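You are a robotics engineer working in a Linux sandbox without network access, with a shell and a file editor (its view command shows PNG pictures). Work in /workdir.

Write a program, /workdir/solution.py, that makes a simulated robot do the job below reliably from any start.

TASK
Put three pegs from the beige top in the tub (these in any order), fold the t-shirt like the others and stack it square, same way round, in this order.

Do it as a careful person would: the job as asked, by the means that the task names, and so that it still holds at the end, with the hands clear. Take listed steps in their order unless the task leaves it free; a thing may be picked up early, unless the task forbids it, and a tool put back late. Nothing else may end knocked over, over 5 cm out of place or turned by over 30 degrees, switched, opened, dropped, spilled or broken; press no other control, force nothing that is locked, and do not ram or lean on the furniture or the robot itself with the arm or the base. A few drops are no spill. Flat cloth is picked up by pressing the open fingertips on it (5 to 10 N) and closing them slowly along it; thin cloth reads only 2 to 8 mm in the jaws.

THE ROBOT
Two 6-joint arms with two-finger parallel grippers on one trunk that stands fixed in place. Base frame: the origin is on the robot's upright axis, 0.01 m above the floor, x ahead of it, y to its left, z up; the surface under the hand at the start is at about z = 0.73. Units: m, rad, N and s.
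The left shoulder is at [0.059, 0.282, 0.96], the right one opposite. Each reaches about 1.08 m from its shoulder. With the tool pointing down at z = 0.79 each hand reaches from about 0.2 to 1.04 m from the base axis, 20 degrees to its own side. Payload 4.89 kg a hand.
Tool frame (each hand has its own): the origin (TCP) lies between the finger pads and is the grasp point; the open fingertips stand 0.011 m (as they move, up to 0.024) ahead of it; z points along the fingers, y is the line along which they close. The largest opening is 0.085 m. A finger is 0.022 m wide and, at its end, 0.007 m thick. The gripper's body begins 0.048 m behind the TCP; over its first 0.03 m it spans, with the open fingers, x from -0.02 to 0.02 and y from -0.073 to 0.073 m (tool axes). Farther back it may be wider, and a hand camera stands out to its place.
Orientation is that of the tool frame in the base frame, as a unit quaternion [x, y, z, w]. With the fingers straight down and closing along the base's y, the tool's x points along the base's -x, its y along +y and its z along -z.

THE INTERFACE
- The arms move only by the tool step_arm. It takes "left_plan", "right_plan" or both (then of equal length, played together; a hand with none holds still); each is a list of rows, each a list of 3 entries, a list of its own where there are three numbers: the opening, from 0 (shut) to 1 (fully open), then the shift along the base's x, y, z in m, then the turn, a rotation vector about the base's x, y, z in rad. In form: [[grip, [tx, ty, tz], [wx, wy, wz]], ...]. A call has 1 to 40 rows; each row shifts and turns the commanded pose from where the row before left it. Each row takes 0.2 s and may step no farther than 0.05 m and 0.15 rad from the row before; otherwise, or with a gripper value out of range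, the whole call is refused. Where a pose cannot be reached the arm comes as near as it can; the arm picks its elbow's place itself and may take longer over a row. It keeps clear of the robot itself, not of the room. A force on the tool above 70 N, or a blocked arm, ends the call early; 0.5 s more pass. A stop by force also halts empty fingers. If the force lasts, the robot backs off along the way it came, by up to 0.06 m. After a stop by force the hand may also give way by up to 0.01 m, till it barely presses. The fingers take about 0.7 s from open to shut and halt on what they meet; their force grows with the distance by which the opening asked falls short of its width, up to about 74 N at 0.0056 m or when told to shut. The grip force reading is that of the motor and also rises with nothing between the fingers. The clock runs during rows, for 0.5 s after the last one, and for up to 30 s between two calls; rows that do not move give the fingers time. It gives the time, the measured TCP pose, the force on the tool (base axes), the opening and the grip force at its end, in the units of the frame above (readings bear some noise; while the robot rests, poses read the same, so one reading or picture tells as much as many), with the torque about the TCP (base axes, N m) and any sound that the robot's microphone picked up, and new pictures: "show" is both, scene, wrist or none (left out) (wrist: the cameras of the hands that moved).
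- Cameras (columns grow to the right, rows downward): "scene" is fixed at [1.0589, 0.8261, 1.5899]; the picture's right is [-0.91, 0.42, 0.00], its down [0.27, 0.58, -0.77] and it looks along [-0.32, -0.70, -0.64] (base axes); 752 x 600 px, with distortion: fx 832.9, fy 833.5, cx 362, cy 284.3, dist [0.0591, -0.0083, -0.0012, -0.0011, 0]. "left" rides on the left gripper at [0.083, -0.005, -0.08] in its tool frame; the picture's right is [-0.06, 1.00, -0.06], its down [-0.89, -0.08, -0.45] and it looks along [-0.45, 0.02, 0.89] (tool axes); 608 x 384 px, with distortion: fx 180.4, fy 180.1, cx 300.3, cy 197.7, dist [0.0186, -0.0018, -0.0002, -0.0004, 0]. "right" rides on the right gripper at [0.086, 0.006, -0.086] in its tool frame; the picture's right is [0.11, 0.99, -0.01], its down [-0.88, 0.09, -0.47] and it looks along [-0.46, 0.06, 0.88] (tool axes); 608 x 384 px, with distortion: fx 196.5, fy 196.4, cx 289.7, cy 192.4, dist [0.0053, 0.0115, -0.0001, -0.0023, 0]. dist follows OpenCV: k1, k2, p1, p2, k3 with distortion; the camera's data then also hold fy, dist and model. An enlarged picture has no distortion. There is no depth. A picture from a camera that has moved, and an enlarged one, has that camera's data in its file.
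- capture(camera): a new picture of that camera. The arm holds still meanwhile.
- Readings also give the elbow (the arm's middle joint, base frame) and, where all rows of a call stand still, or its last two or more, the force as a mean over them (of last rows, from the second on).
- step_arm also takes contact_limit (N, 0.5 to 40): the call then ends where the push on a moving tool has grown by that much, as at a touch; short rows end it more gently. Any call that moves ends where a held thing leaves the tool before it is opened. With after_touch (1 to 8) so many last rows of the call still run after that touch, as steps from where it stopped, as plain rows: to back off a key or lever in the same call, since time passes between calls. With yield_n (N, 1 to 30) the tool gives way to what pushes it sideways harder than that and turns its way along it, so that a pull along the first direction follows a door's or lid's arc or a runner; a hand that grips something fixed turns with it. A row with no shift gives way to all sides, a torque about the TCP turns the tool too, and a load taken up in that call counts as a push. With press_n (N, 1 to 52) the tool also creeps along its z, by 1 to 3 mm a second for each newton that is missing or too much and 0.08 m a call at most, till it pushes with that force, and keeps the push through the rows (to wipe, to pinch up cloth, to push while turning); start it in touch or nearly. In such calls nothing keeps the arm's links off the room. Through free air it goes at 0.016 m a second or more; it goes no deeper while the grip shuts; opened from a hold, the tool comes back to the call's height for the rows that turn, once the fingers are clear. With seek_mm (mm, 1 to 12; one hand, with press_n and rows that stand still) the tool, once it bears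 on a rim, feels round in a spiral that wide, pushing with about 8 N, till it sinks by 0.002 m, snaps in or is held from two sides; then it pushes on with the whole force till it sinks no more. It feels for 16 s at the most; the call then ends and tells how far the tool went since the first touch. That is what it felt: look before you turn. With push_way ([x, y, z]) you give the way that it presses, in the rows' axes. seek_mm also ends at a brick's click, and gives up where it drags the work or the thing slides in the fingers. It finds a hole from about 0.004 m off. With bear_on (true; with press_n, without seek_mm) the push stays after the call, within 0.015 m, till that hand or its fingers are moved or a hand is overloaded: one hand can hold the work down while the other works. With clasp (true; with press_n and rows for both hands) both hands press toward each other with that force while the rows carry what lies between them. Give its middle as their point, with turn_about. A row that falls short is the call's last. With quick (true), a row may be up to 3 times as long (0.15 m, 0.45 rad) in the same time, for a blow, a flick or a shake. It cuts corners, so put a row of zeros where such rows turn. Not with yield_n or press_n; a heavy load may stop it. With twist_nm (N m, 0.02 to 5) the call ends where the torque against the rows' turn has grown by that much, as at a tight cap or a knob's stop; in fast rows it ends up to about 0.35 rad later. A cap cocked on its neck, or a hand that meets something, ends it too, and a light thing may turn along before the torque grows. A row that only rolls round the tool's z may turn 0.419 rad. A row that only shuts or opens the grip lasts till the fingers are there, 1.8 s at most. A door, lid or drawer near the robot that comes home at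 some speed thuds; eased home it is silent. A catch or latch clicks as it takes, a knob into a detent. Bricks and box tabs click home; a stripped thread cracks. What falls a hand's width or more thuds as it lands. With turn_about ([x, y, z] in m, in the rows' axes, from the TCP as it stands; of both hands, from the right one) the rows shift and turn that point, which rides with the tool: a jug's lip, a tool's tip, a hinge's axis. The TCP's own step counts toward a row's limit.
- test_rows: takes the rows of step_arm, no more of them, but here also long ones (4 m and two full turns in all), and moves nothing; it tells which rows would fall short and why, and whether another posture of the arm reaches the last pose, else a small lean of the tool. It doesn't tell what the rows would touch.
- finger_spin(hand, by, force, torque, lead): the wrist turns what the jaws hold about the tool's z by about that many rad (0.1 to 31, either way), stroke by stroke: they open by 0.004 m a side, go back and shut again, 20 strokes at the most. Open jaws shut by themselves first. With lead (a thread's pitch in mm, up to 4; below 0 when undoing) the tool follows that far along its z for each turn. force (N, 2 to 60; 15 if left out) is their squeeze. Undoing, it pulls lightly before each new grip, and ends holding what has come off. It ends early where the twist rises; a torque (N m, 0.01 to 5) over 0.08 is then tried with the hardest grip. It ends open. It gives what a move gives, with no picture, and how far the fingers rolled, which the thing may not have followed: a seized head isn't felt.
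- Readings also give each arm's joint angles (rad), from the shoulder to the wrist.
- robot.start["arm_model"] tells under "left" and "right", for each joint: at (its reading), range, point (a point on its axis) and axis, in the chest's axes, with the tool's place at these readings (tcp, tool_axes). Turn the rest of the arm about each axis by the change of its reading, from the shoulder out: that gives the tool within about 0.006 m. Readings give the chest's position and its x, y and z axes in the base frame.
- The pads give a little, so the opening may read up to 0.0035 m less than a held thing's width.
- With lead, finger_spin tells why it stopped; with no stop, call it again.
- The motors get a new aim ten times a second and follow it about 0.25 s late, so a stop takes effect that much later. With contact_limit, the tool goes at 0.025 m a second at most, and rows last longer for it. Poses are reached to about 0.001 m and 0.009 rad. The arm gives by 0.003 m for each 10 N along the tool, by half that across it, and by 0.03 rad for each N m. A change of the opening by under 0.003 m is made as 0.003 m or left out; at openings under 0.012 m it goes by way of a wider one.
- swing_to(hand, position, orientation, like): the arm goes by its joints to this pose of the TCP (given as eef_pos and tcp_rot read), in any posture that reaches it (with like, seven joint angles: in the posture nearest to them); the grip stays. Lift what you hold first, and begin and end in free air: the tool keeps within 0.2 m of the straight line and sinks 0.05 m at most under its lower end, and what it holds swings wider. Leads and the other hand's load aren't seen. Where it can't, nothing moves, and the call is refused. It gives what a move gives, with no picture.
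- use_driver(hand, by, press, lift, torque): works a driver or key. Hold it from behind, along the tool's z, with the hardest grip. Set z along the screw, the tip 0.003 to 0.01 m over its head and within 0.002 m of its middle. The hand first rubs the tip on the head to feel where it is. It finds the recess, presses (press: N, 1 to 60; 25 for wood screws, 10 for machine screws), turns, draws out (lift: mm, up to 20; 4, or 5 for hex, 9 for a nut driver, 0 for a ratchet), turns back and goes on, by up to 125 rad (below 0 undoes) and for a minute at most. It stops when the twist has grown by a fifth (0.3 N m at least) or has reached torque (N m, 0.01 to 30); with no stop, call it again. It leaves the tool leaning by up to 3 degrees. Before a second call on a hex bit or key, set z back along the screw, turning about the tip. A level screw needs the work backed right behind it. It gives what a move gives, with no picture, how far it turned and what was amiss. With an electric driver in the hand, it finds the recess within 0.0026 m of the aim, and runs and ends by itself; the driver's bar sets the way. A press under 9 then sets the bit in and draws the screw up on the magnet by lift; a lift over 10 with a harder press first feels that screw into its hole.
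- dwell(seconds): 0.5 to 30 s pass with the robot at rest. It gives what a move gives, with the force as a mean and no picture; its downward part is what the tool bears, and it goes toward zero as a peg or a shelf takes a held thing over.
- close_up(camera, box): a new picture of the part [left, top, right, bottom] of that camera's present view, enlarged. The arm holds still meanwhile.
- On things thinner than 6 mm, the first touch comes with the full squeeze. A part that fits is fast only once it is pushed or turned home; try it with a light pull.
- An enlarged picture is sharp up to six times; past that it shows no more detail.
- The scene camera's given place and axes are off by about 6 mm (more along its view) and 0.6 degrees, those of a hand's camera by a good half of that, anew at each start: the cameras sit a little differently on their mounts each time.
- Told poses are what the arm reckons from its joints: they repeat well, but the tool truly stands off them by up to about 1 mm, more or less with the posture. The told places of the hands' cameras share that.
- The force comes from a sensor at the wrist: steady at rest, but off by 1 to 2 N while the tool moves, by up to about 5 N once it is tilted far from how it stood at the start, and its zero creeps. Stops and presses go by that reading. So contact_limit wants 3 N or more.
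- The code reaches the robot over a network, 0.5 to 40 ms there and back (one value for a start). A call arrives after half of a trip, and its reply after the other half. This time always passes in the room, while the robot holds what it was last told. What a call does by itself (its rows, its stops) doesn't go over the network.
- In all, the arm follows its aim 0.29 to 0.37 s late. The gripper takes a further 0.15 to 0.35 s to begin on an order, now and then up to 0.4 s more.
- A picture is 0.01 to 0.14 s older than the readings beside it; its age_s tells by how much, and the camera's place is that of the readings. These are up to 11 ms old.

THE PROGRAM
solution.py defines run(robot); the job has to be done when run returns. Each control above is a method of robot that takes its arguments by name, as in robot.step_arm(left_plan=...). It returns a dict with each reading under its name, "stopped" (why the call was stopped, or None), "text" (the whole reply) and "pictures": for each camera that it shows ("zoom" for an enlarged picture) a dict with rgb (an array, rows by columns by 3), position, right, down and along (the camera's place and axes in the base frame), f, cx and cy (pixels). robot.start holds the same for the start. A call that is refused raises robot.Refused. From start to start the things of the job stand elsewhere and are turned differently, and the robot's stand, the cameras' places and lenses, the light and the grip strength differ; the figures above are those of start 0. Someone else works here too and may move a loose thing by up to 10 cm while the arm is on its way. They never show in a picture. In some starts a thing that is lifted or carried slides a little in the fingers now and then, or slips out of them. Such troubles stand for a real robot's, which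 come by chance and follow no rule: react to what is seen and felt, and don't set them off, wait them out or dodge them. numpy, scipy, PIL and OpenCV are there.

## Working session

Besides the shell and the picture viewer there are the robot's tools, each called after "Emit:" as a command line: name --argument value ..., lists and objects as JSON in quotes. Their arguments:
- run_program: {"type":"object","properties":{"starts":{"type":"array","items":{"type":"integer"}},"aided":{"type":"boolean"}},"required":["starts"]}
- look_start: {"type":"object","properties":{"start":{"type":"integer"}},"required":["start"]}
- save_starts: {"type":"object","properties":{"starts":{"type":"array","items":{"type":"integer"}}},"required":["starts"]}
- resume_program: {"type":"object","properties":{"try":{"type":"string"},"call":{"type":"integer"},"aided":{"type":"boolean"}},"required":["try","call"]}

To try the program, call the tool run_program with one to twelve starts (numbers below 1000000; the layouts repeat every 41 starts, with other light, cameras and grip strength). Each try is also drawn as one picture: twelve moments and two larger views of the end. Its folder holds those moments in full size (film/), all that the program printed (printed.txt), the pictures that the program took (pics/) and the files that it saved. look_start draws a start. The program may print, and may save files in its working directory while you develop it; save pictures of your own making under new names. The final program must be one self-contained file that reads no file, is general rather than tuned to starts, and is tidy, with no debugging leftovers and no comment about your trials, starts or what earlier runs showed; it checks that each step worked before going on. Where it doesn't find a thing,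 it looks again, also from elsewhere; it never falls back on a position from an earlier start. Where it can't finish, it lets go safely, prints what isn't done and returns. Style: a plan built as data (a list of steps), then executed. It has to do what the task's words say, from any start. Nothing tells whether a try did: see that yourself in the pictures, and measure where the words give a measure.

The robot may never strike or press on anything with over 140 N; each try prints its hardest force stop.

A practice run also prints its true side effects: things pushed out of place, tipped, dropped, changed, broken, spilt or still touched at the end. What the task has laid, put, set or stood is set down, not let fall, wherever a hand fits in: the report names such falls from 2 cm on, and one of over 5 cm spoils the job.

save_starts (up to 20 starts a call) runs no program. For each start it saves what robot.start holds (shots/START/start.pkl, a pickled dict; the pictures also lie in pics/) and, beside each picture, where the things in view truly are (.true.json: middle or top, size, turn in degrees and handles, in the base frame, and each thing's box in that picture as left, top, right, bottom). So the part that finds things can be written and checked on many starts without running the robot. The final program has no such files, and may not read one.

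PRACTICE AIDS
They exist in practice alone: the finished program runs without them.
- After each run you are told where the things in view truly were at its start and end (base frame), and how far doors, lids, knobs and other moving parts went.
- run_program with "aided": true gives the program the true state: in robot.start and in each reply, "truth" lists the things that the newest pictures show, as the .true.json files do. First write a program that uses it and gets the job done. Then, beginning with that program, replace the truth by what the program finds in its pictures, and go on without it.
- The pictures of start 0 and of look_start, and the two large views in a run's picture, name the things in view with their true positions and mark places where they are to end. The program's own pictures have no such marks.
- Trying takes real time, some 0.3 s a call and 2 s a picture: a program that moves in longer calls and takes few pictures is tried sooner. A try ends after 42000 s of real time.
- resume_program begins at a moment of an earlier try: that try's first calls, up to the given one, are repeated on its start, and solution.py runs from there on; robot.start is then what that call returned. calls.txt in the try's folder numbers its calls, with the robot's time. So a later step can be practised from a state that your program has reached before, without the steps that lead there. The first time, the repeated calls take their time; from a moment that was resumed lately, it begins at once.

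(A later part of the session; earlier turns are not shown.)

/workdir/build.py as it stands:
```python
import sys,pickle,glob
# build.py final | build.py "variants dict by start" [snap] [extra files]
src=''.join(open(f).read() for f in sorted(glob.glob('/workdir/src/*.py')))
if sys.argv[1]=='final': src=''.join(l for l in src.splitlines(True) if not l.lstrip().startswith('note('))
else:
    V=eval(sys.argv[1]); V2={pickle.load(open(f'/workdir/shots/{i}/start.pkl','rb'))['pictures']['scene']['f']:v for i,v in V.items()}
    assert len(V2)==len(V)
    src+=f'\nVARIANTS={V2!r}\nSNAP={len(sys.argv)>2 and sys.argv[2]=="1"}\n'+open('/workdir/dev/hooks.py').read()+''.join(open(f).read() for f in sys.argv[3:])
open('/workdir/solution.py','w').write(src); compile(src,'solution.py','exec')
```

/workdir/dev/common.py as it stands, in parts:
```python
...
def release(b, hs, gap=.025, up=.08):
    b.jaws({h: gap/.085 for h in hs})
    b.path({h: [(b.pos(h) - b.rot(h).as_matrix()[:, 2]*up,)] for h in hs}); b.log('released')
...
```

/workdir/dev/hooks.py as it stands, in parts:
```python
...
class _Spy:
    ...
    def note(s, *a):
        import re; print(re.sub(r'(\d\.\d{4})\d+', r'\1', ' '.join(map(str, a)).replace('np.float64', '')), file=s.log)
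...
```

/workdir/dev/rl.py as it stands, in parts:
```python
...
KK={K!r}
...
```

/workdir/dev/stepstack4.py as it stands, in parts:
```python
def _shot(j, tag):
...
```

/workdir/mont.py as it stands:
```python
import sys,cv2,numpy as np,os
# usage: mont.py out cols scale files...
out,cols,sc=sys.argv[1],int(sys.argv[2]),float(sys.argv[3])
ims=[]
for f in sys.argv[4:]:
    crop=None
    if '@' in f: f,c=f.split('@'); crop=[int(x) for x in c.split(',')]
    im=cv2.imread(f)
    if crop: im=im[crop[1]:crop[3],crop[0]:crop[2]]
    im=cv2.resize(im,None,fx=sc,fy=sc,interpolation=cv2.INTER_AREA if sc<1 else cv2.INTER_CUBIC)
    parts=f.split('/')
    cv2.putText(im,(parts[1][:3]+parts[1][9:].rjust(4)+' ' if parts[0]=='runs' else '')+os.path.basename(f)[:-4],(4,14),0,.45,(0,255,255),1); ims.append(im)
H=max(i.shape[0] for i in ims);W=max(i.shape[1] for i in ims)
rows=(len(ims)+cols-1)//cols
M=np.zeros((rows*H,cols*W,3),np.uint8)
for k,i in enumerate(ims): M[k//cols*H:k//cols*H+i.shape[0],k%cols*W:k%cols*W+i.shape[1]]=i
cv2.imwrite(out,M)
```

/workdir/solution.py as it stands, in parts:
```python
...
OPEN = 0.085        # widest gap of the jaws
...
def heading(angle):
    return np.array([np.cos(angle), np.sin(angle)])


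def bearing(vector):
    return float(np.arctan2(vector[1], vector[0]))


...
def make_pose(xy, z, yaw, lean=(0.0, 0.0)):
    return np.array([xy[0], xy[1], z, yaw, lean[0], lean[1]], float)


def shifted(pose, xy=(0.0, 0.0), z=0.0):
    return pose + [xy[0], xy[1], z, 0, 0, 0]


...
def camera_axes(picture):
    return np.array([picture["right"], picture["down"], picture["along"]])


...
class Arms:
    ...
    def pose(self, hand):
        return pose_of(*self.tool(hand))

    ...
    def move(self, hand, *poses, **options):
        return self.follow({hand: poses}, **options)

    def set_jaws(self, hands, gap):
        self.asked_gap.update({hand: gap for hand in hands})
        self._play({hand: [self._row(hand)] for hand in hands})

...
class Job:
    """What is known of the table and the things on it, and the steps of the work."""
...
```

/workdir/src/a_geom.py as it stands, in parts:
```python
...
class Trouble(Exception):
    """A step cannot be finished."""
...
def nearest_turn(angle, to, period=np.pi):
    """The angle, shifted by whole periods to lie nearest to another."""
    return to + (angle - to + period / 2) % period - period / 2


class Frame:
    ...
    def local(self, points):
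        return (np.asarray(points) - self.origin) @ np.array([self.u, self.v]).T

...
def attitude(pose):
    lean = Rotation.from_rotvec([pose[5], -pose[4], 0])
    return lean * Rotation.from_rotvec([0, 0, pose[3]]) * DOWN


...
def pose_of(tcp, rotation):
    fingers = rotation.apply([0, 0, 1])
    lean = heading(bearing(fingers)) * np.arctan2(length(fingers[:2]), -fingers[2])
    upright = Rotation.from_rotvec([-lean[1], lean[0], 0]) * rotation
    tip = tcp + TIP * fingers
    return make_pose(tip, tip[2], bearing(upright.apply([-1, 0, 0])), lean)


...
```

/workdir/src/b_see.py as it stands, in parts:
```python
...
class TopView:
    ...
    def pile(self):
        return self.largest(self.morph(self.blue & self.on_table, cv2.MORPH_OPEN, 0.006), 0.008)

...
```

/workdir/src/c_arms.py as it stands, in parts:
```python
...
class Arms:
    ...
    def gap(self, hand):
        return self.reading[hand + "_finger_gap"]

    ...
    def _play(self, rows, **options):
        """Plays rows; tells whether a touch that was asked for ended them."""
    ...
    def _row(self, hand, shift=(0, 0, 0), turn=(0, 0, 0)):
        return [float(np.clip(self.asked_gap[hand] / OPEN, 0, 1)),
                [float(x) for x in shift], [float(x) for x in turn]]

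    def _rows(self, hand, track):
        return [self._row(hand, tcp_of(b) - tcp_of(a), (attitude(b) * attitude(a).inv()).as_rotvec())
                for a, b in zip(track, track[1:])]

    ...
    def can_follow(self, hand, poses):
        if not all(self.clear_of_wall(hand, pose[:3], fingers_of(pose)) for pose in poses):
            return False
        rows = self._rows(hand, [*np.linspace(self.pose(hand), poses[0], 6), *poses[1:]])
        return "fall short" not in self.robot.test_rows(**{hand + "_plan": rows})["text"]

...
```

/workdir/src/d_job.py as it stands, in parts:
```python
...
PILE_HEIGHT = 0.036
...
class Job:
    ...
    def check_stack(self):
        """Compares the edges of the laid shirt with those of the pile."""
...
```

```bash
cd /workdir && python3 build.py "{}" && cat >> solution.py <<'E'
def _obs(j):
    a=j.arms; r=a.robot; a.asked_gap['right']=0; j.z=0.7358
    tip=a.pose('right'); u=heading(1.17)
    eye=np.array([.55,-.29]); b=bearing(tip[:2]-eye)
    a.move('left',make_pose((.5,0),1.0,b,.5*heading(b)),make_pose(eye,.86,b,1.0*heading(b)),gap=OPEN)
    p=r.capture(camera='left')['pictures']['left']
    ray=camera_axes(p)@(tip[:3]+[*(.01*u),0]-p['position']); c=np.array([p['cx'],p['cy']])+p['f']*ray[:2]/ray[2]
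    def shot(tag):
        z=r.close_up(camera='left',box=[int(x) for x in (c[0]-56,c[1]-35,c[0]+56,c[1]+35)])['pictures']['zoom']
        cv2.imwrite(f'o{r.n:03d}_{tag}.jpg',z['rgb'][:,:,::-1])
    shot('lay')
    a.move('right',shifted(tip,z=.008),speed=.008,gap=.05); shot('open')
    for k in (1,2):
        q=shifted(tip,-.018*k*u,.008+.001*k); q[4:]-=.05*k*u
        a.move('right',q,speed=.08); shot('back')
    for k in (1,2):
        a.move('right',shifted(q,z=.02*k),speed=.08); shot('up')
PLAN=[('obs',_obs)]
Job.stand_clear=lambda j:None
E
cp solution.py dev/obs_solution.py
```

```text
(no output)
```

Emit:
resume_program --try "071_start138" --call 177

```text
start 138: the program ran to its end; ended at 336 s after 15 calls; force stops 0; side effects: none; picture: runs/072_start138/film.png
truly, at the start (base frame, m): peg middle [0.676, 0.074, 0.74], turned -80.0 degrees; shirt tub top [0.874, 0.161, 0.74], turned -72.0 degrees; peg middle [0.761, 0.203, 0.74], turned -92.0 degrees; peg middle [0.735, 0.033, 0.74], turned -111.0 degrees; striped t-shirt middle [0.846, -0.144, 0.739], its own corners (two of the hem, then the upper outer ends) [[0.659, -0.019, 0.737], [0.682, -0.287, 0.74], [0.959, -0.336, 0.738], [0.83, -0.074, 0.749]], the middle of its top edge [1.009, -0.121, 0.737], 95% lying open; tub middle [0.874, 0.161, 0.75], turned -72.0 degrees
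truly, at the end (base frame, m): peg middle [0.9, 0.167, 0.744], turned -72.0 degrees; shirt tub top [0.874, 0.161, 0.739], turned -72.0 degrees; peg middle [0.88, 0.161, 0.744], turned -73.0 degrees; peg middle [0.855, 0.154, 0.744], turned -72.0 degrees; striped t-shirt middle [0.843, -0.556, 0.784], its own corners (two of the hem, then the upper outer ends) [[0.808, -0.449, 0.779], [0.857, -0.503, 0.776], [0.913, -0.546, 0.776], [0.885, -0.583, 0.794]], the middle of its top edge [0.88, -0.492, 0.798], 24% lying open; folded blue t-shirt middle [0.866, -0.493, 0.764]; folded green t-shirt middle [0.874, -0.489, 0.745]
```

```bash
cd /workdir && cat runs/072_*/log.txt | cut -c1-200; rm -f pics/m0.png; python3 mont.py pics/m0.png 3 1 runs/072_*/o[0-9]*.jpg
```

```text
[3]  t=329.5 w=66 | l [0.5344, -0.2776, 0.8723] F[0.7, 4.6, -2.2] g0.0852 0.0 
[6]  t=331.3 w=89 | r [0.8448, -0.5458, 0.8241] F[0.4, 0.4, -0.6] g0.0504 0.0 
[8]  t=332.4 w=99 | r [0.8377, -0.5603, 0.8261] F[0.5, 0.6, -0.1] g0.0504 0.1 
[10]  t=333.6 w=109 | r [0.8314, -0.577, 0.8269] F[0.4, 0.1, -0.5] g0.0504 0.1 
[12]  t=334.7 w=119 | r [0.8316, -0.5766, 0.846] F[0.0, -0.2, -0.6] g0.0504 0.1 
[14]  t=335.8 w=129 | r [0.8316, -0.5768, 0.8672] F[0.3, 0.1, -0.7] g0.0504 0.1 
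z 0.7358 table None pile None err {'left': array([0., 0., 0., 0., 0., 0.]), 'right': array([0., 0., 0., 0., 0., 0.])}
```

View /workdir/pics/m0.png

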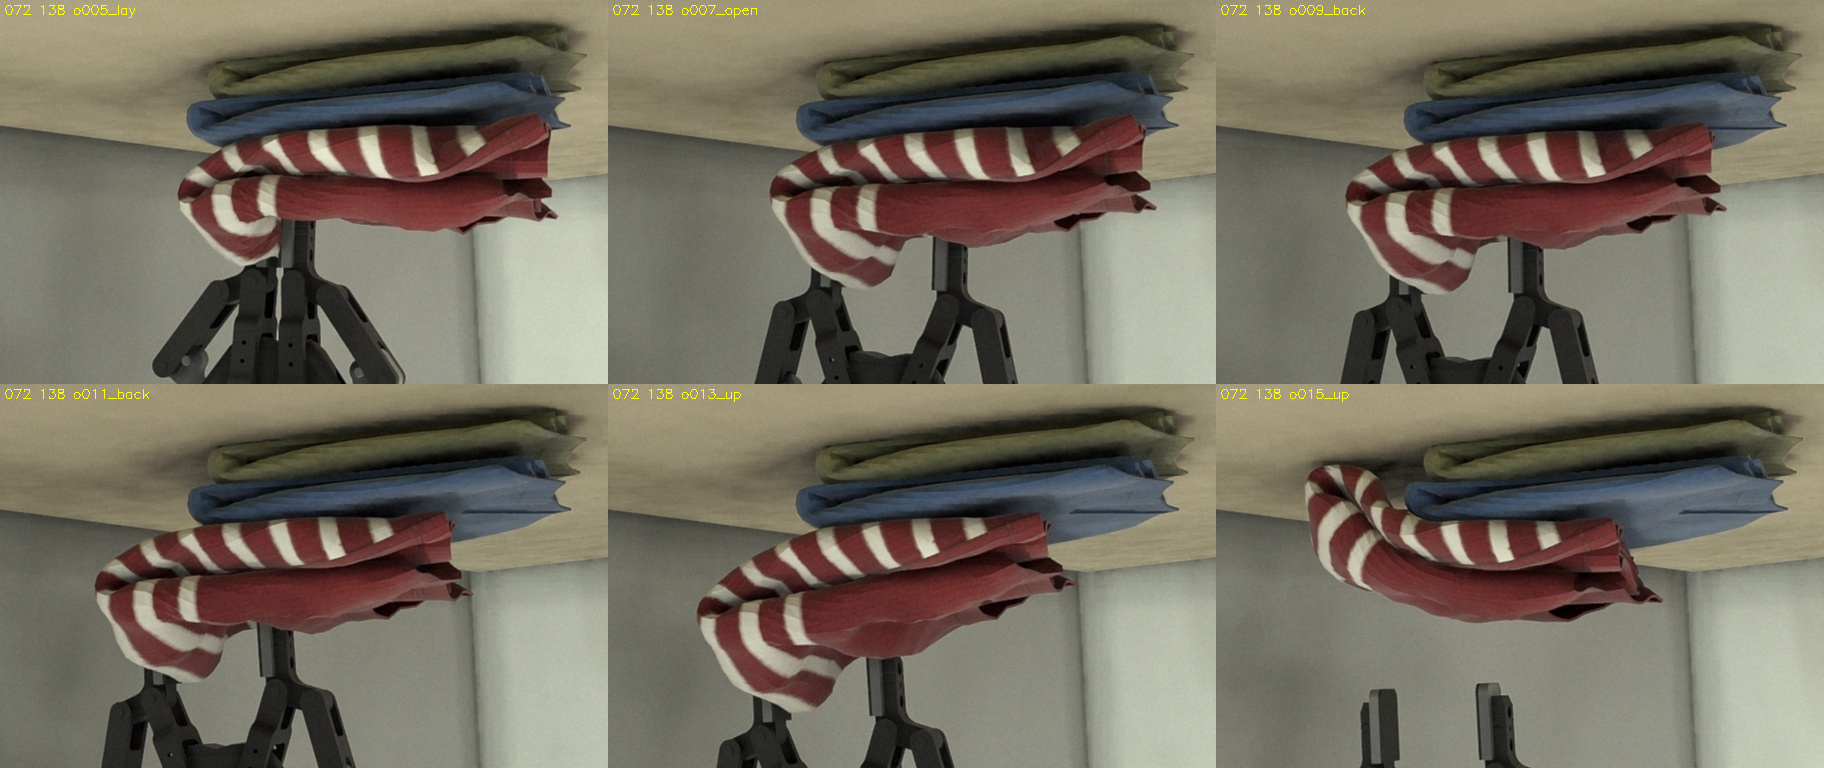

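```bash
cd /workdir && cat > dev/release.py <<'E'
def _release(j):
    a=j.arms; skew,pitch,steep=j.x['choice']; top=PILE_HEIGHT; pile=j.pile.frame
    def at(frame, u, height, nose_down, back=0.0):
        level = make_pose((0, 0), 0, frame.yaw + skew - np.pi / 2, np.pi / 2 * heading(frame.yaw + skew))
        turned = pose_of(np.zeros(3), Rotation.from_rotvec([*(nose_down * frame.v), 0]) * attitude(level))
        place = frame.at(u, 0.015 * np.sin(skew)) - back * heading(frame.yaw + skew * np.cos(nose_down))
        return make_pose(place, j.z + height, nearest_turn(turned[3], level[3], 2 * np.pi), turned[4:])
    end = pile.local(a.pose('right')[:2])[0]
    bite = end + j.packet.length / 2 + 0.002
    def opening(pose,gap,n):
        rows=a._rows('right',np.linspace(a.pose('right'),pose,n+1))
        for row,g in zip(rows,np.linspace(a.gap('right'),gap,n+1)[1:]): row[0]=float(min(1,g/OPEN))
        a.asked_gap['right']=gap; a._play({'right':rows})
    t2=max(steep+.15,KK.get('t2',.9))
    a.move('right',at(pile,end,top+.03,steep),speed=.008,gap=.05)
    opening(at(pile,end,top+KK.get('h',.03),t2,KK.get('ob',.012)),OPEN,KK.get('n',6))
    if KK.get('shot'): _shot(j,'open')
    a.move('right',at(pile,end,top+KK.get('h2',.036),t2,KK.get('b',.053)),speed=.08)
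    if KK.get('shot'): _shot(j,'back')
    a.move('right',at(pile,end,top+.1,t2,KK.get('b',.053)),at(pile, end, top + 0.15, max(steep + 0.1, 1.2), bite),speed=.08)
E
python3 dev/rl.py "dict(shot=1)" 063_start138 063_start140 063_start139 063_start179
```

```text
063_start138 158; 063_start140 153; 063_start139 167; 063_start179 153; 
```

Emit:
resume_program --try "063_start140" --call 153

```text
start 140: the program ran to its end; ended at 309 s after 13 calls; force stops 0; side effects: none; picture: runs/073_start140/film.png
truly, at the start (base frame, m): peg middle [0.692, 0.046, 0.749], turned -64.0 degrees; shirt tub top [0.888, 0.16, 0.748], turned -97.0 degrees; peg middle [0.762, 0.155, 0.749], turned -92.0 degrees; peg middle [0.796, 0.067, 0.749], turned -92.0 degrees; striped t-shirt middle [0.875, -0.132, 0.747], its own corners (two of the hem, then the upper outer ends) [[0.682, -0.02, 0.746], [0.71, -0.287, 0.748], [0.926, -0.225, 0.769], [0.944, 0.081, 0.747]], the middle of its top edge [1.035, -0.121, 0.745], 100% lying open; folded blue t-shirt middle [0.899, -0.452, 0.773]; folded green t-shirt middle [0.9, -0.46, 0.753]; tub middle [0.888, 0.16, 0.76], turned -97.0 degrees
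truly, at the end (base frame, m): peg middle [0.914, 0.157, 0.753], turned -98.0 degrees; shirt tub top [0.889, 0.16, 0.748], turned -97.0 degrees; peg middle [0.893, 0.159, 0.753], turned -97.0 degrees; peg middle [0.869, 0.161, 0.753], turned -98.0 degrees; striped t-shirt middle [0.841, -0.392, 0.783], its own corners (two of the hem, then the upper outer ends) [[0.916, -0.442, 0.799], [0.879, -0.487, 0.796], [0.88, -0.392, 0.796], [0.805, -0.427, 0.795]], the middle of its top edge [0.894, -0.445, 0.807], 25% lying open; folded blue t-shirt middle [0.898, -0.45, 0.772]; folded green t-shirt middle [0.899, -0.459, 0.753]
Stopped: the shirt does not lie square on the pile. Not done: make sure that it lies square.
```

Emit:
resume_program --try "063_start138" --call 158

```text
start 138: the program ran to its end; ended at 333 s after 13 calls; force stops 0; side effects: none; picture: runs/074_start138/film.png
truly, at the start (base frame, m): peg middle [0.676, 0.074, 0.74], turned -80.0 degrees; shirt tub top [0.874, 0.161, 0.74], turned -72.0 degrees; peg middle [0.761, 0.203, 0.74], turned -92.0 degrees; peg middle [0.735, 0.033, 0.74], turned -111.0 degrees; striped t-shirt middle [0.846, -0.144, 0.739], its own corners (two of the hem, then the upper outer ends) [[0.659, -0.019, 0.737], [0.682, -0.287, 0.74], [0.959, -0.336, 0.738], [0.83, -0.074, 0.749]], the middle of its top edge [1.009, -0.121, 0.737], 95% lying open; tub middle [0.874, 0.161, 0.75], turned -72.0 degrees
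truly, at the end (base frame, m): peg middle [0.9, 0.167, 0.744], turned -72.0 degrees; shirt tub top [0.874, 0.161, 0.739], turned -72.0 degrees; peg middle [0.88, 0.161, 0.744], turned -73.0 degrees; peg middle [0.855, 0.154, 0.744], turned -72.0 degrees; striped t-shirt middle [0.86, -0.526, 0.79], its own corners (two of the hem, then the upper outer ends) [[0.824, -0.409, 0.788], [0.876, -0.451, 0.782], [0.925, -0.525, 0.774], [0.9, -0.554, 0.799]], the middle of its top edge [0.912, -0.463, 0.798], 26% lying open
Stopped: the shirt does not lie square on the pile. Not done: make sure that it lies square.
```

```bash
cd /workdir && D=$(ls -d runs/0[0-9][0-9]_* | tail -2); for d in $D; do echo $d; grep -E '^result|SHORT|stopped' $d/log.txt | cut -c1-200; done; rm -f pics/m1.png; python3 mont.py pics/m1.png 3 1 $(for d in $D; do ls $d/w[0-9]*.jpg $d/v*.jpg | sort -r; done)
```

```text
runs/073_start140
result [0.16  0.143] [ 61. -72.   6.  -6.] -0.13 pile [0.169 0.152]
runs/074_start138
result [0.182 0.154] [ 37. -24.  22.  -3.] -0.17 pile [0.17  0.153]
```

View /workdir/pics/m1.png

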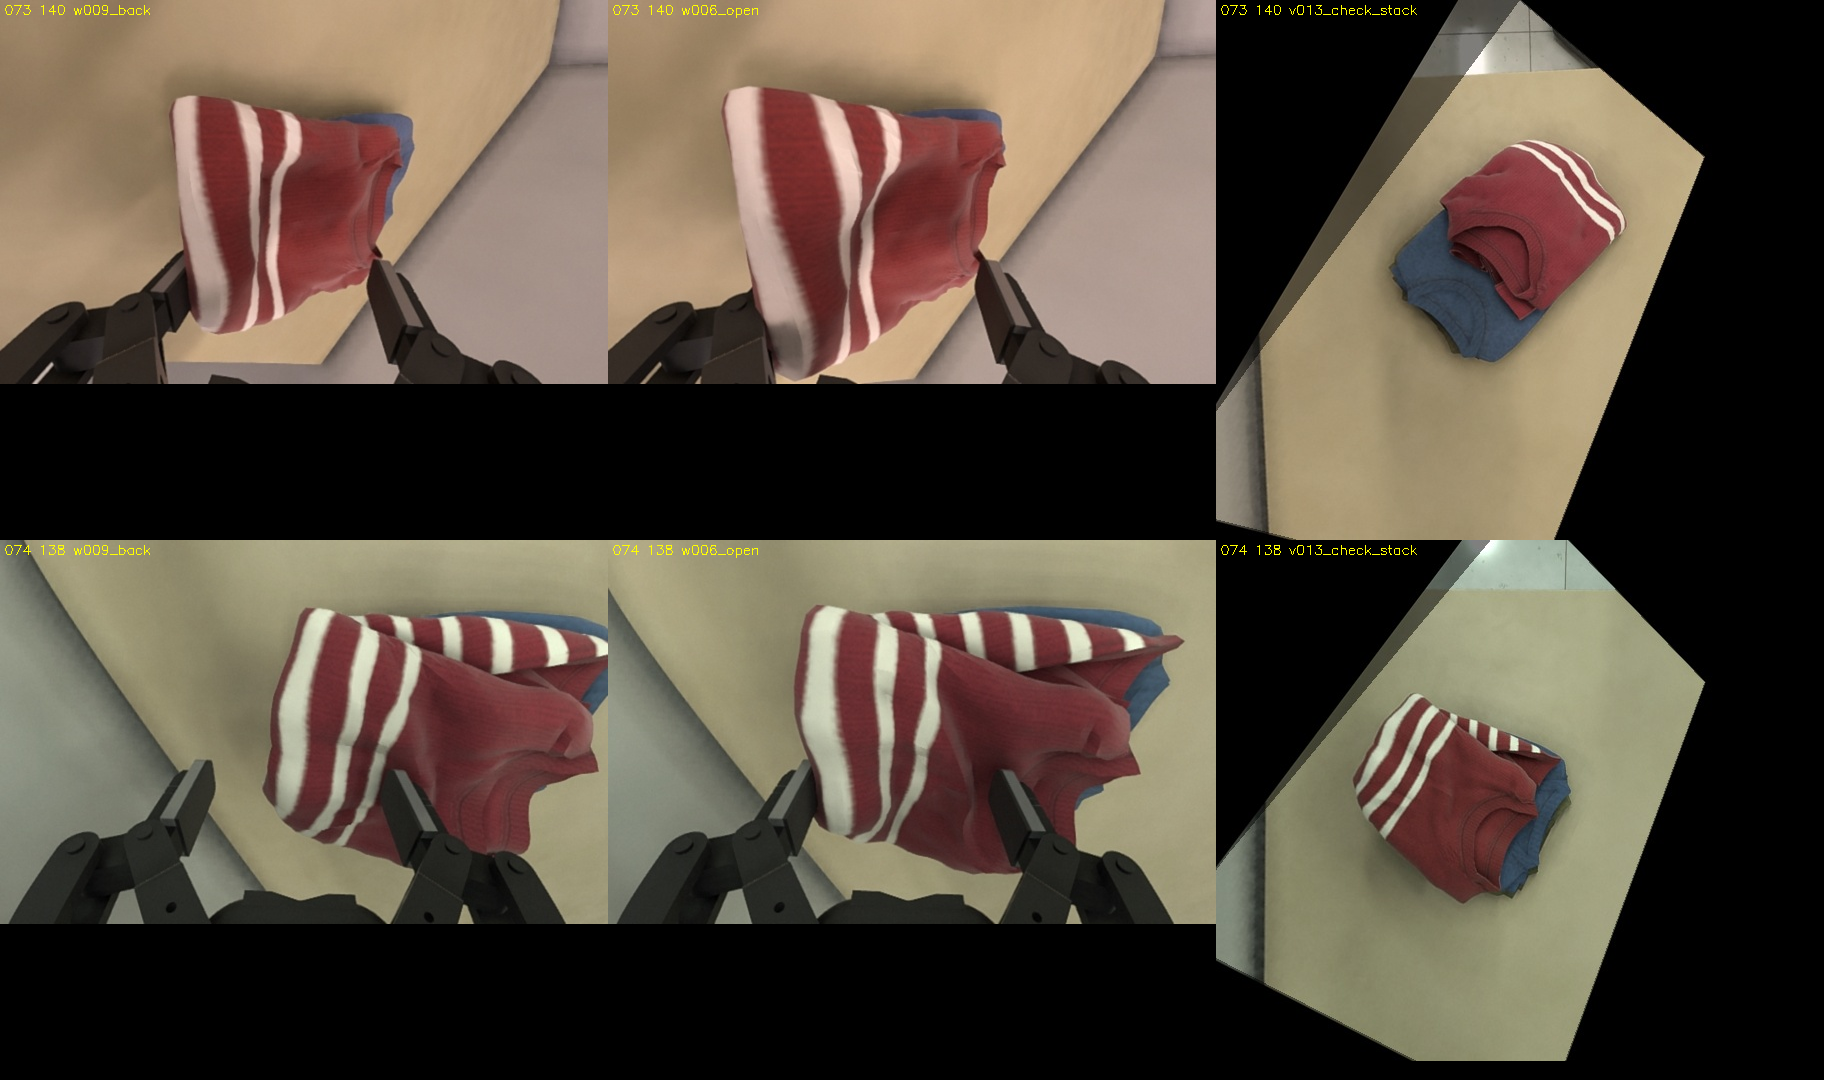

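```bash
cd /workdir && python3 - <<'E'
s=open('dev/release.py').read().split('    def opening')[0]
s+='''    g1=KK.get('g',.07); pin=KK.get('pin',.012)
    for t2 in (1.35,1.5,1.65,1.8):
        if t2<steep: continue
        way=[at(pile,end,top+.022,t2),at(pile,end,top+pin,t2),at(pile,end-(g1-.005)/2*np.sin(t2),top+pin-.005-g1/2*np.cos(t2),t2),at(pile,end-.04,top+.1,t2),at(pile, end-bite, top + 0.15, t2)]
        if a.can_follow('right',way): break
    else: raise Trouble('no way')
    note('t2',t2,j.x['choice'])
    a.move('right',way[0],speed=.08); a.move('right',way[1],speed=.03)
    if KK.get('shot'): _shot(j,'pin')
    n=11; rows=[a._row('right')]+a._rows('right',np.linspace(a.pose('right'),way[2],n+1))
    for row,g in zip(rows,[*np.linspace(.007,g1,n+1)[1:],g1]): row[0]=float(min(1,g/OPEN))
    a.asked_gap['right']=g1; a._play({'right':rows})
    if KK.get('shot'): _shot(j,'open')
    a.move('right',*way[3:],speed=.08)
'''
open('dev/release.py','w').write(s)
E
cat > dev/lastrel.sh <<'E'
D=$(ls -d runs/[0-9][0-9][0-9]_* | tail -$1); for d in $D; do echo -n "$d "; grep -E '^result|SHORT|stopped|^t2' $d/log.txt | cut -c1-200 | tr '\n' ' '; echo; done; rm -f pics/m1.png; python3 mont.py pics/m1.png ${3:-3} ${2:-0.8} $(for d in $D; do ls $d/w[0-9]*.jpg 2>/dev/null; ls $d/v*check_stack.jpg | tail -1 | sed 's/$/@80,80,460,460/'; done)
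E
python3 dev/rl.py "dict(shot=1)" 063_start138 063_start140 063_start141 063_start179 063_start142 063_start137 062_start131 062_start127
```

```text
063_start138 158; 063_start140 153; 063_start141 181; 063_start179 153; 063_start142 194; 063_start137 167; 062_start131 193; 062_start127 209; 
```

Emit:
resume_program --try "063_start140" --call 153

```text
start 140: the program ran to its end; ended at 311 s after 14 calls; force stops 0; side effects: none; picture: runs/075_start140/film.png
truly, at the start (base frame, m): peg middle [0.692, 0.046, 0.749], turned -64.0 degrees; shirt tub top [0.888, 0.16, 0.748], turned -97.0 degrees; peg middle [0.762, 0.155, 0.749], turned -92.0 degrees; peg middle [0.796, 0.067, 0.749], turned -92.0 degrees; striped t-shirt middle [0.875, -0.132, 0.747], its own corners (two of the hem, then the upper outer ends) [[0.682, -0.02, 0.746], [0.71, -0.287, 0.748], [0.926, -0.225, 0.769], [0.944, 0.081, 0.747]], the middle of its top edge [1.035, -0.121, 0.745], 100% lying open; folded blue t-shirt middle [0.899, -0.452, 0.773]; folded green t-shirt middle [0.9, -0.46, 0.753]; tub middle [0.888, 0.16, 0.76], turned -97.0 degrees
truly, at the end (base frame, m): peg middle [0.914, 0.157, 0.753], turned -98.0 degrees; shirt tub top [0.889, 0.16, 0.748], turned -97.0 degrees; peg middle [0.893, 0.159, 0.753], turned -97.0 degrees; peg middle [0.869, 0.161, 0.753], turned -98.0 degrees; striped t-shirt middle [0.85, -0.401, 0.791], its own corners (two of the hem, then the upper outer ends) [[0.92, -0.455, 0.8], [0.888, -0.483, 0.796], [0.89, -0.404, 0.796], [0.814, -0.439, 0.797]], the middle of its top edge [0.908, -0.463, 0.806], 26% lying open; folded blue t-shirt middle [0.881, -0.437, 0.771]; folded green t-shirt middle [0.883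, -0.447, 0.753]
Stopped: the shirt does not lie square on the pile. Not done: make sure that it lies square.
```

Emit:
resume_program --try "063_start138" --call 158

```text
start 138: the program ran to its end; ended at 338 s after 14 calls; force stops 0; side effects: none; picture: runs/076_start138/film.png
truly, at the start (base frame, m): peg middle [0.676, 0.074, 0.74], turned -80.0 degrees; shirt tub top [0.874, 0.161, 0.74], turned -72.0 degrees; peg middle [0.761, 0.203, 0.74], turned -92.0 degrees; peg middle [0.735, 0.033, 0.74], turned -111.0 degrees; striped t-shirt middle [0.846, -0.144, 0.739], its own corners (two of the hem, then the upper outer ends) [[0.659, -0.019, 0.737], [0.682, -0.287, 0.74], [0.959, -0.336, 0.738], [0.83, -0.074, 0.749]], the middle of its top edge [1.009, -0.121, 0.737], 95% lying open; tub middle [0.874, 0.161, 0.75], turned -72.0 degrees
truly, at the end (base frame, m): peg middle [0.9, 0.167, 0.744], turned -72.0 degrees; shirt tub top [0.874, 0.161, 0.739], turned -72.0 degrees; peg middle [0.88, 0.161, 0.744], turned -73.0 degrees; peg middle [0.855, 0.154, 0.744], turned -72.0 degrees; striped t-shirt middle [0.851, -0.538, 0.787], its own corners (two of the hem, then the upper outer ends) [[0.822, -0.42, 0.786], [0.871, -0.469, 0.783], [0.921, -0.543, 0.774], [0.89, -0.564, 0.799]], the middle of its top edge [0.906, -0.472, 0.799], 27% lying open
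Stopped: the shirt does not lie square on the pile. Not done: make sure that it lies square.
```

Emit:
resume_program --try "063_start179" --call 153

```text
start 179: the program ran to its end; ended at 300 s after 14 calls; force stops 0; side effects: none; picture: runs/077_start179/film.png
truly, at the start (base frame, m): peg middle [0.676, 0.074, 0.74], turned -80.0 degrees; shirt tub top [0.874, 0.161, 0.74], turned -72.0 degrees; peg middle [0.761, 0.203, 0.74], turned -92.0 degrees; peg middle [0.735, 0.033, 0.74], turned -111.0 degrees; striped t-shirt middle [0.846, -0.144, 0.739], its own corners (two of the hem, then the upper outer ends) [[0.659, -0.019, 0.737], [0.682, -0.287, 0.74], [0.959, -0.336, 0.738], [0.83, -0.074, 0.749]], the middle of its top edge [1.009, -0.121, 0.737], 95% lying open; tub middle [0.874, 0.161, 0.75], turned -72.0 degrees
truly, at the end (base frame, m): peg middle [0.901, 0.166, 0.744], turned -73.0 degrees; shirt tub top [0.874, 0.161, 0.739], turned -72.0 degrees; peg middle [0.88, 0.158, 0.744], turned -73.0 degrees; peg middle [0.856, 0.151, 0.744], turned -72.0 degrees; striped t-shirt middle [0.858, -0.511, 0.786], its own corners (two of the hem, then the upper outer ends) [[0.844, -0.41, 0.795], [0.937, -0.444, 0.796], [0.867, -0.498, 0.783], [0.895, -0.517, 0.787]], the middle of its top edge [0.888, -0.434, 0.794], 28% lying open; folded blue t-shirt middle [0.866, -0.494, 0.763]; folded green t-shirt middle [0.874, -0.49, 0.745]
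The shirt is stacked, its edges within 9 mm of the pile's.
```

```bash
cd /workdir && bash dev/lastrel.sh 3
```

```text
runs/075_start140 t2 1.35 (0.0, 0.12, 0.44) result [0.171 0.147] [ 60. -59.   7.   3.] -0.1 pile [0.169 0.152] 
runs/076_start138 t2 1.65 (0.0, 0.12, 1.5) result [0.182 0.154] [ 51. -32.  24.   2.] -0.25 pile [0.17  0.153] 
runs/077_start179 t2 1.65 (0.0, 0.12, 1.5) result [0.169 0.152] [ 9. -7.  3.  1.] 0.01 pile [0.168 0.153] 
```

View /workdir/pics/m1.png

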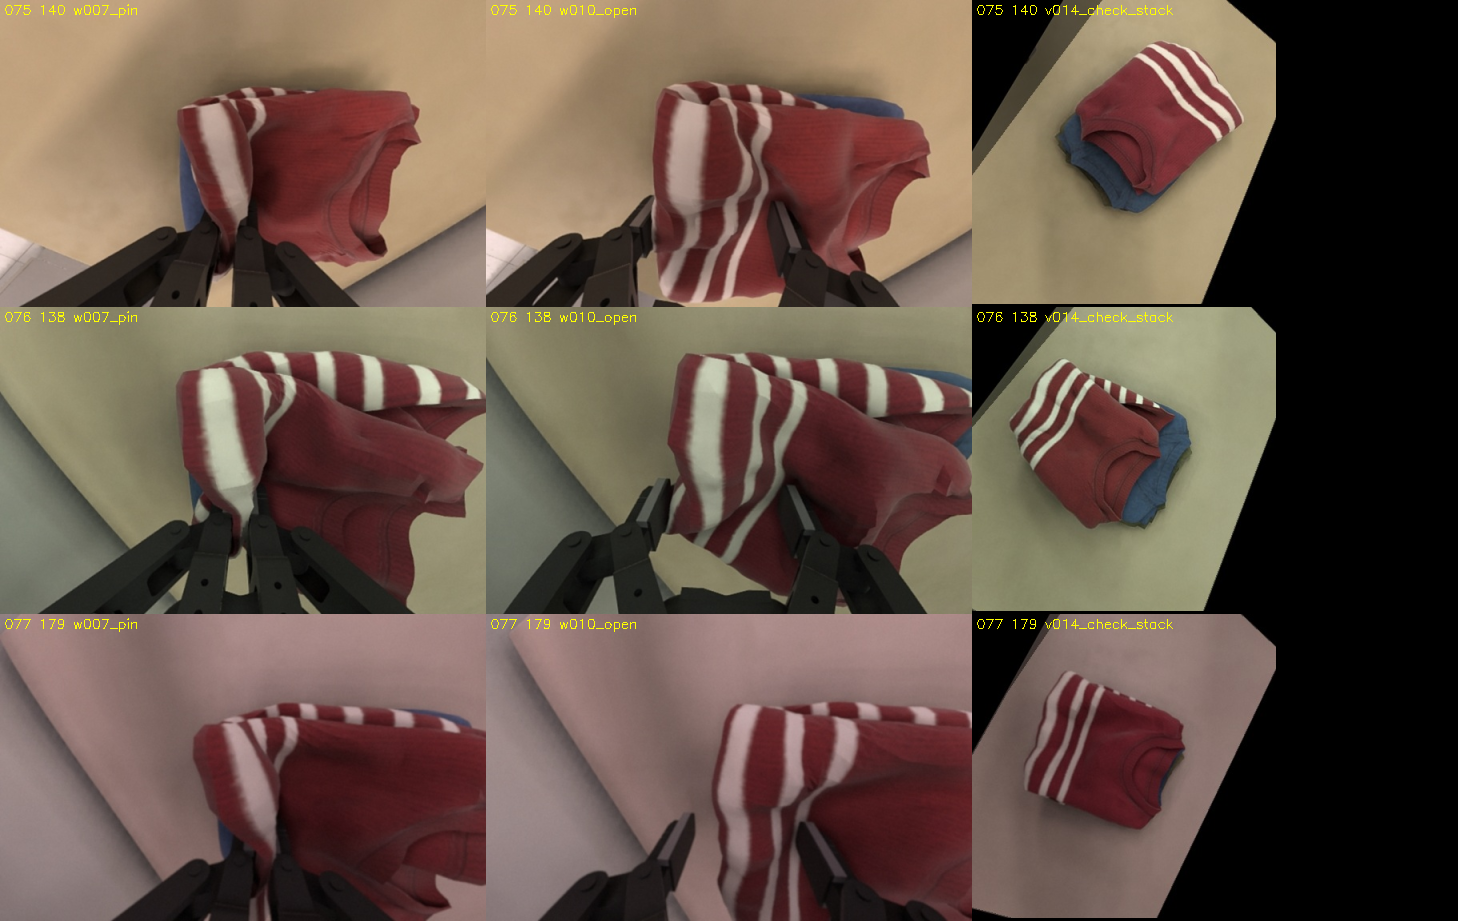

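```bash
cd /workdir && python3 build.py "{}" && cat >> solution.py <<'E'
def _obs(j):
    a=j.arms; r=a.robot; a.asked_gap['right']=0
    def shot(tag):
        z=r.close_up(camera='right',box=[170,200,360,320])['pictures']['zoom']
        cv2.imwrite(f'o{r.n:03d}_{tag}.jpg',np.clip(z['rgb'][:,:,::-1]*1.7,0,255).astype('uint8'))
    shot('lay')
    for g in (.014,.025,.04,.06,.085):
        a.set_jaws(['right'],g); shot(str(g)[2:])
PLAN=[('obs',_obs)]
Job.stand_clear=lambda j:None
E
```

```text
(no output)
```

Emit:
resume_program --try "063_start138" --call 158

```text
start 138: the program ran to its end; ended at 328 s after 13 calls; force stops 0; side effects: shirt is still touched; picture: runs/078_start138/film.png
truly, at the start (base frame, m): peg middle [0.676, 0.074, 0.74], turned -80.0 degrees; shirt tub top [0.874, 0.161, 0.74], turned -72.0 degrees; peg middle [0.761, 0.203, 0.74], turned -92.0 degrees; peg middle [0.735, 0.033, 0.74], turned -111.0 degrees; striped t-shirt middle [0.846, -0.144, 0.739], its own corners (two of the hem, then the upper outer ends) [[0.659, -0.019, 0.737], [0.682, -0.287, 0.74], [0.959, -0.336, 0.738], [0.83, -0.074, 0.749]], the middle of its top edge [1.009, -0.121, 0.737], 95% lying open; tub middle [0.874, 0.161, 0.75], turned -72.0 degrees
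truly, at the end (base frame, m): peg middle [0.9, 0.167, 0.744], turned -72.0 degrees; shirt tub top [0.874, 0.161, 0.739], turned -72.0 degrees; peg middle [0.88, 0.161, 0.744], turned -73.0 degrees; peg middle [0.855, 0.154, 0.744], turned -72.0 degrees; striped t-shirt middle [0.864, -0.495, 0.792], its own corners (two of the hem, then the upper outer ends) [[0.836, -0.385, 0.784], [0.886, -0.432, 0.776], [0.931, -0.498, 0.775], [0.905, -0.521, 0.799]], the middle of its top edge [0.912, -0.431, 0.798], 25% lying open; folded blue t-shirt middle [0.867, -0.492, 0.764]; folded green t-shirt middle [0.874, -0.489, 0.745]
```

```bash
cd /workdir && cat runs/078_*/log.txt | cut -c1-200; rm -f pics/m0.png; python3 mont.py pics/m0.png 3 1 runs/078_*/o[0-9]*.jpg
```

```text
[4]  t=322.7 w=24 | r [0.8483, -0.5365, 0.8163] F[0.2, 0.3, 0.3] g0.0148 0.1 
[6]  t=324.0 w=38 | r [0.8483, -0.5365, 0.8163] F[0.6, 0.4, 0.4] g0.0244 0.0 
[8]  t=325.3 w=50 | r [0.8483, -0.5364, 0.8163] F[0.4, 0.8, 0.3] g0.0404 0.2 
[10]  t=326.7 w=61 | r [0.8484, -0.5364, 0.8164] F[0.4, 0.3, 0.0] g0.0604 0.0 
[12]  t=328.2 w=74 | r [0.8484, -0.5364, 0.8164] F[0.5, 0.1, 0.4] g0.0852 0.1 
z 0.74 table None pile None err {'left': array([0., 0., 0., 0., 0., 0.]), 'right': array([0., 0., 0., 0., 0., 0.])}
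```

View /workdir/pics/m0.png

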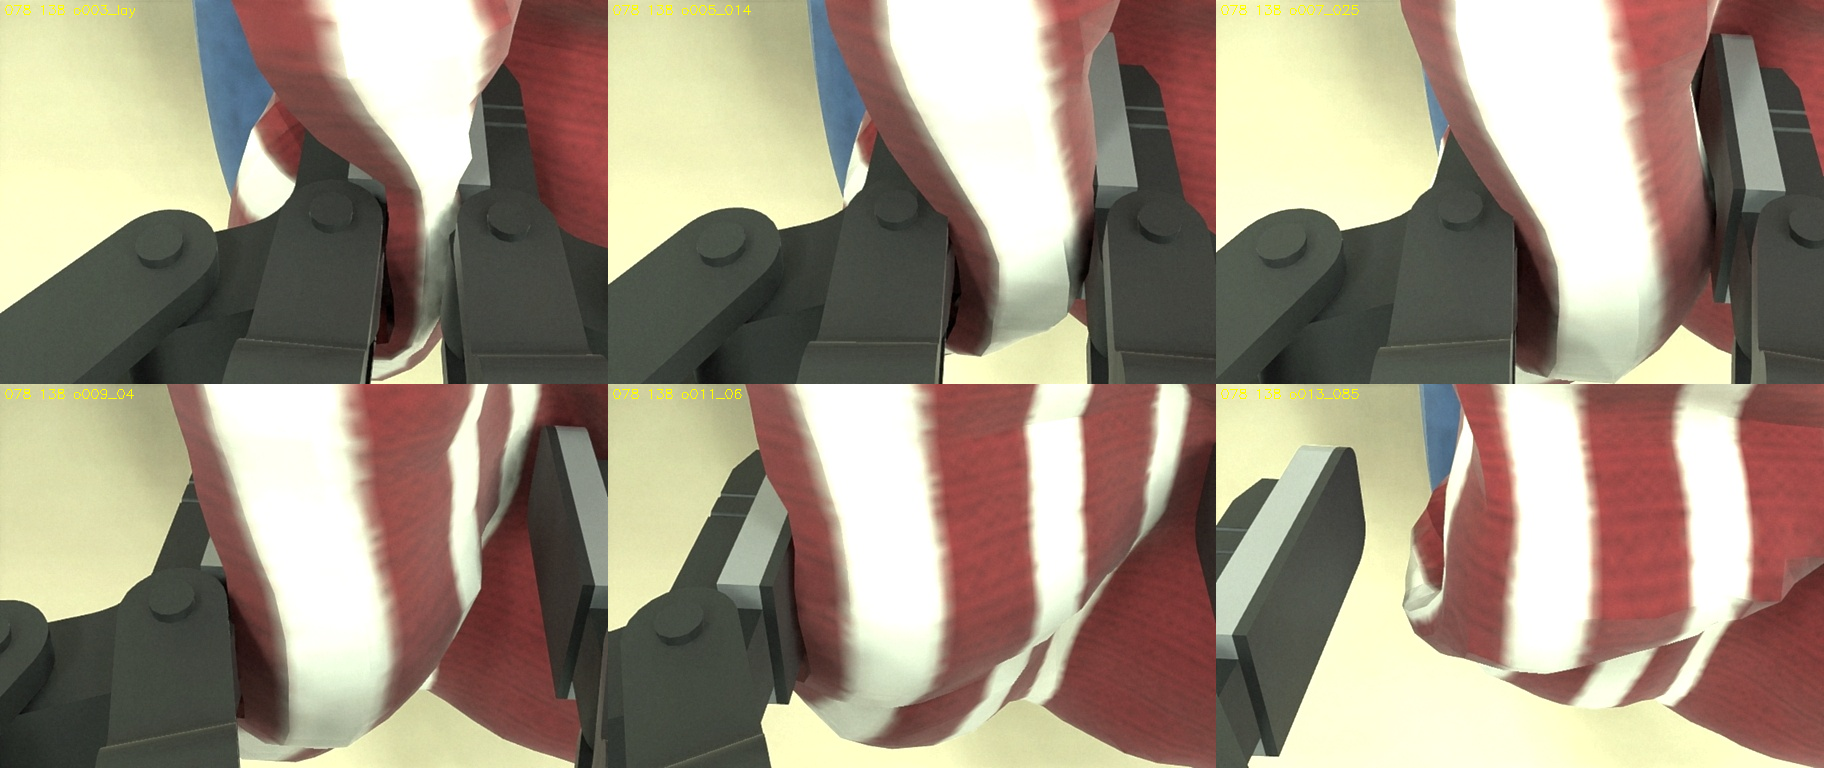

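```bash
cd /workdir && python3 - <<'E'
s=open('dev/release.py').read().split("    g1=KK")[0]
s+='''    h=KK.get('h',.022)
    for t2 in (1.5,1.65,1.8,1.35):
        way=[at(pile,end,top+h,t2),at(pile,end,top+.15,t2)]
        if t2>=steep and a.can_follow('right',way): break
    else: raise Trouble('no way')
    note('t2',t2,j.x['choice'])
    a.move('right',way[0],speed=.08)
    if KK.get('shot'): _shot(j,'pin')
    rows=[]
    for g in np.linspace(.007,OPEN,KK.get('n',8)+1)[1:]: a.asked_gap['right']=g; rows.append(a._row('right'))
    a._play({'right':rows})
    if KK.get('shot'): _shot(j,'open')
    a.move('right',way[1],speed=.08)
'''
open('dev/release.py','w').write(s)
E
python3 dev/rl.py "dict(shot=1)" 063_start138 063_start140 063_start141 063_start179 063_start142 063_start137 062_start131 062_start127
```

```text
063_start138 158; 063_start140 153; 063_start141 181; 063_start179 153; 063_start142 194; 063_start137 167; 062_start131 193; 062_start127 209; 
```

Emit:
resume_program --try "063_start140" --call 153

```text
start 140: the program ran to its end; ended at 310 s after 13 calls; force stops 0; side effects: none; picture: runs/079_start140/film.png
truly, at the start (base frame, m): peg middle [0.692, 0.046, 0.749], turned -64.0 degrees; shirt tub top [0.888, 0.16, 0.748], turned -97.0 degrees; peg middle [0.762, 0.155, 0.749], turned -92.0 degrees; peg middle [0.796, 0.067, 0.749], turned -92.0 degrees; striped t-shirt middle [0.875, -0.132, 0.747], its own corners (two of the hem, then the upper outer ends) [[0.682, -0.02, 0.746], [0.71, -0.287, 0.748], [0.926, -0.225, 0.769], [0.944, 0.081, 0.747]], the middle of its top edge [1.035, -0.121, 0.745], 100% lying open; folded blue t-shirt middle [0.899, -0.452, 0.773]; folded green t-shirt middle [0.9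, -0.46, 0.753]; tub middle [0.888, 0.16, 0.76], turned -97.0 degrees
truly, at the end (base frame, m): peg middle [0.914, 0.157, 0.753], turned -98.0 degrees; shirt tub top [0.889, 0.16, 0.748], turned -97.0 degrees; peg middle [0.893, 0.159, 0.753], turned -97.0 degrees; peg middle [0.869, 0.161, 0.753], turned -98.0 degrees; striped t-shirt middle [0.865, -0.415, 0.795], its own corners (two of the hem, then the upper outer ends) [[0.938, -0.463, 0.801], [0.905, -0.498, 0.794], [0.905, -0.416, 0.798], [0.833, -0.455, 0.8]], the middle of its top edge [0.926, -0.475, 0.807], 26% lying open; folded blue t-shirt middle [0.897, -0.449, 0.772]; folded green t-shirt middle [0.898, -0.458, 0.753]
Stopped: the shirt does not lie square on the pile. Not done: make sure that it lies square.
```

Emit:
resume_program --try "063_start138" --call 158

```text
start 138: the program ran to its end; ended at 333 s after 13 calls; force stops 0; side effects: none; picture: runs/080_start138/film.png
truly, at the start (base frame, m): peg middle [0.676, 0.074, 0.74], turned -80.0 degrees; shirt tub top [0.874, 0.161, 0.74], turned -72.0 degrees; peg middle [0.761, 0.203, 0.74], turned -92.0 degrees; peg middle [0.735, 0.033, 0.74], turned -111.0 degrees; striped t-shirt middle [0.846, -0.144, 0.739], its own corners (two of the hem, then the upper outer ends) [[0.659, -0.019, 0.737], [0.682, -0.287, 0.74], [0.959, -0.336, 0.738], [0.83, -0.074, 0.749]], the middle of its top edge [1.009, -0.121, 0.737], 95% lying open; tub middle [0.874, 0.161, 0.75], turned -72.0 degrees
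truly, at the end (base frame, m): peg middle [0.9, 0.167, 0.744], turned -72.0 degrees; shirt tub top [0.874, 0.161, 0.739], turned -72.0 degrees; peg middle [0.88, 0.161, 0.744], turned -73.0 degrees; peg middle [0.855, 0.154, 0.744], turned -72.0 degrees; striped t-shirt middle [0.863, -0.498, 0.791], its own corners (two of the hem, then the upper outer ends) [[0.835, -0.386, 0.786], [0.885, -0.433, 0.776], [0.93, -0.498, 0.775], [0.904, -0.524, 0.8]], the middle of its top edge [0.91, -0.433, 0.799], 26% lying open
The shirt is stacked, its edges within 12 mm of the pile's.
```

Emit:
resume_program --try "063_start179" --call 153

```text
start 179: the program ran to its end; ended at 299 s after 13 calls; force stops 0; side effects: none; picture: runs/081_start179/film.png
truly, at the start (base frame, m): peg middle [0.676, 0.074, 0.74], turned -80.0 degrees; shirt tub top [0.874, 0.161, 0.74], turned -72.0 degrees; peg middle [0.761, 0.203, 0.74], turned -92.0 degrees; peg middle [0.735, 0.033, 0.74], turned -111.0 degrees; striped t-shirt middle [0.846, -0.144, 0.739], its own corners (two of the hem, then the upper outer ends) [[0.659, -0.019, 0.737], [0.682, -0.287, 0.74], [0.959, -0.336, 0.738], [0.83, -0.074, 0.749]], the middle of its top edge [1.009, -0.121, 0.737], 95% lying open; tub middle [0.874, 0.161, 0.75], turned -72.0 degrees
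truly, at the end (base frame, m): peg middle [0.901, 0.166, 0.744], turned -73.0 degrees; shirt tub top [0.874, 0.161, 0.739], turned -72.0 degrees; peg middle [0.88, 0.158, 0.744], turned -73.0 degrees; peg middle [0.856, 0.151, 0.744], turned -72.0 degrees; striped t-shirt middle [0.859, -0.508, 0.788], its own corners (two of the hem, then the upper outer ends) [[0.844, -0.406, 0.795], [0.94, -0.442, 0.797], [0.869, -0.494, 0.785], [0.897, -0.513, 0.789]], the middle of its top edge [0.89, -0.43, 0.79], 28% lying open; folded blue t-shirt middle [0.867, -0.493, 0.764]; folded green t-shirt middle [0.874, -0.489, 0.745]
The shirt is stacked, its edges within 6 mm of the pile's.
```

Emit:
resume_program --try "063_start142" --call 194

```text
start 142: the program ran to its end; ended at 394 s after 13 calls; force stops 0; side effects: none; picture: runs/082_start142/film.png
truly, at the start (base frame, m): peg middle [0.704, 0.102, 0.739], turned -94.0 degrees; shirt tub top [0.892, 0.086, 0.737], turned -111.0 degrees; peg middle [0.755, 0.018, 0.739], turned -101.0 degrees; peg middle [0.783, 0.165, 0.739], turned -97.0 degrees; striped t-shirt middle [0.838, -0.217, 0.736], its own corners (two of the hem, then the upper outer ends) [[0.658, -0.079, 0.736], [0.653, -0.348, 0.738], [0.922, -0.427, 0.737], [0.929, -0.009, 0.737]], the middle of its top edge [0.998, -0.219, 0.735], 100% lying open; tub middle [0.892, 0.086, 0.748], turned -111.0 degrees; folded blue t-shirt middle [0.807, -0.579, 0.763]
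truly, at the end (base frame, m): peg middle [0.916, 0.079, 0.742], turned -111.0 degrees; shirt tub top [0.892, 0.086, 0.737], turned -111.0 degrees; peg middle [0.895, 0.085, 0.742], turned -111.0 degrees; peg middle [0.872, 0.093, 0.742], turned -111.0 degrees; striped t-shirt middle [0.797, -0.577, 0.788], its own corners (two of the hem, then the upper outer ends) [[0.898, -0.56, 0.782], [0.889, -0.628, 0.778], [0.76, -0.617, 0.778], [0.785, -0.615, 0.801]], the middle of its top edge [0.872, -0.587, 0.8], 24% lying open; folded blue t-shirt middle [0.805, -0.579, 0.762]; folded green t-shirt middle [0.812, -0.584, 0.743]
The shirt is stacked, its edges within 16 mm of the pile's.
```

```bash
cd /workdir && bash dev/lastrel.sh 4
```

```text
runs/079_start140 t2 1.5 (0.0, 0.12, 0.44) result [0.173 0.147] [ 39. -36.   3.   3.] -0.05 pile [0.169 0.152] 
runs/080_start138 t2 1.5 (0.0, 0.12, 1.5) result [0.174 0.153] [-0.  2. 12.  4.] -0.18 pile [0.17  0.153] 
runs/081_start179 t2 1.5 (0.0, 0.12, 1.5) result [0.171 0.153] [ 6. -2.  6.  1.] 0.02 pile [0.168 0.153] 
runs/082_start142 t2 1.5 (-0.3, 0.12, 0.44) result [0.182 0.137] [ 0. 16. -8.  4.] -0.09 pile [0.17  0.152] 
```

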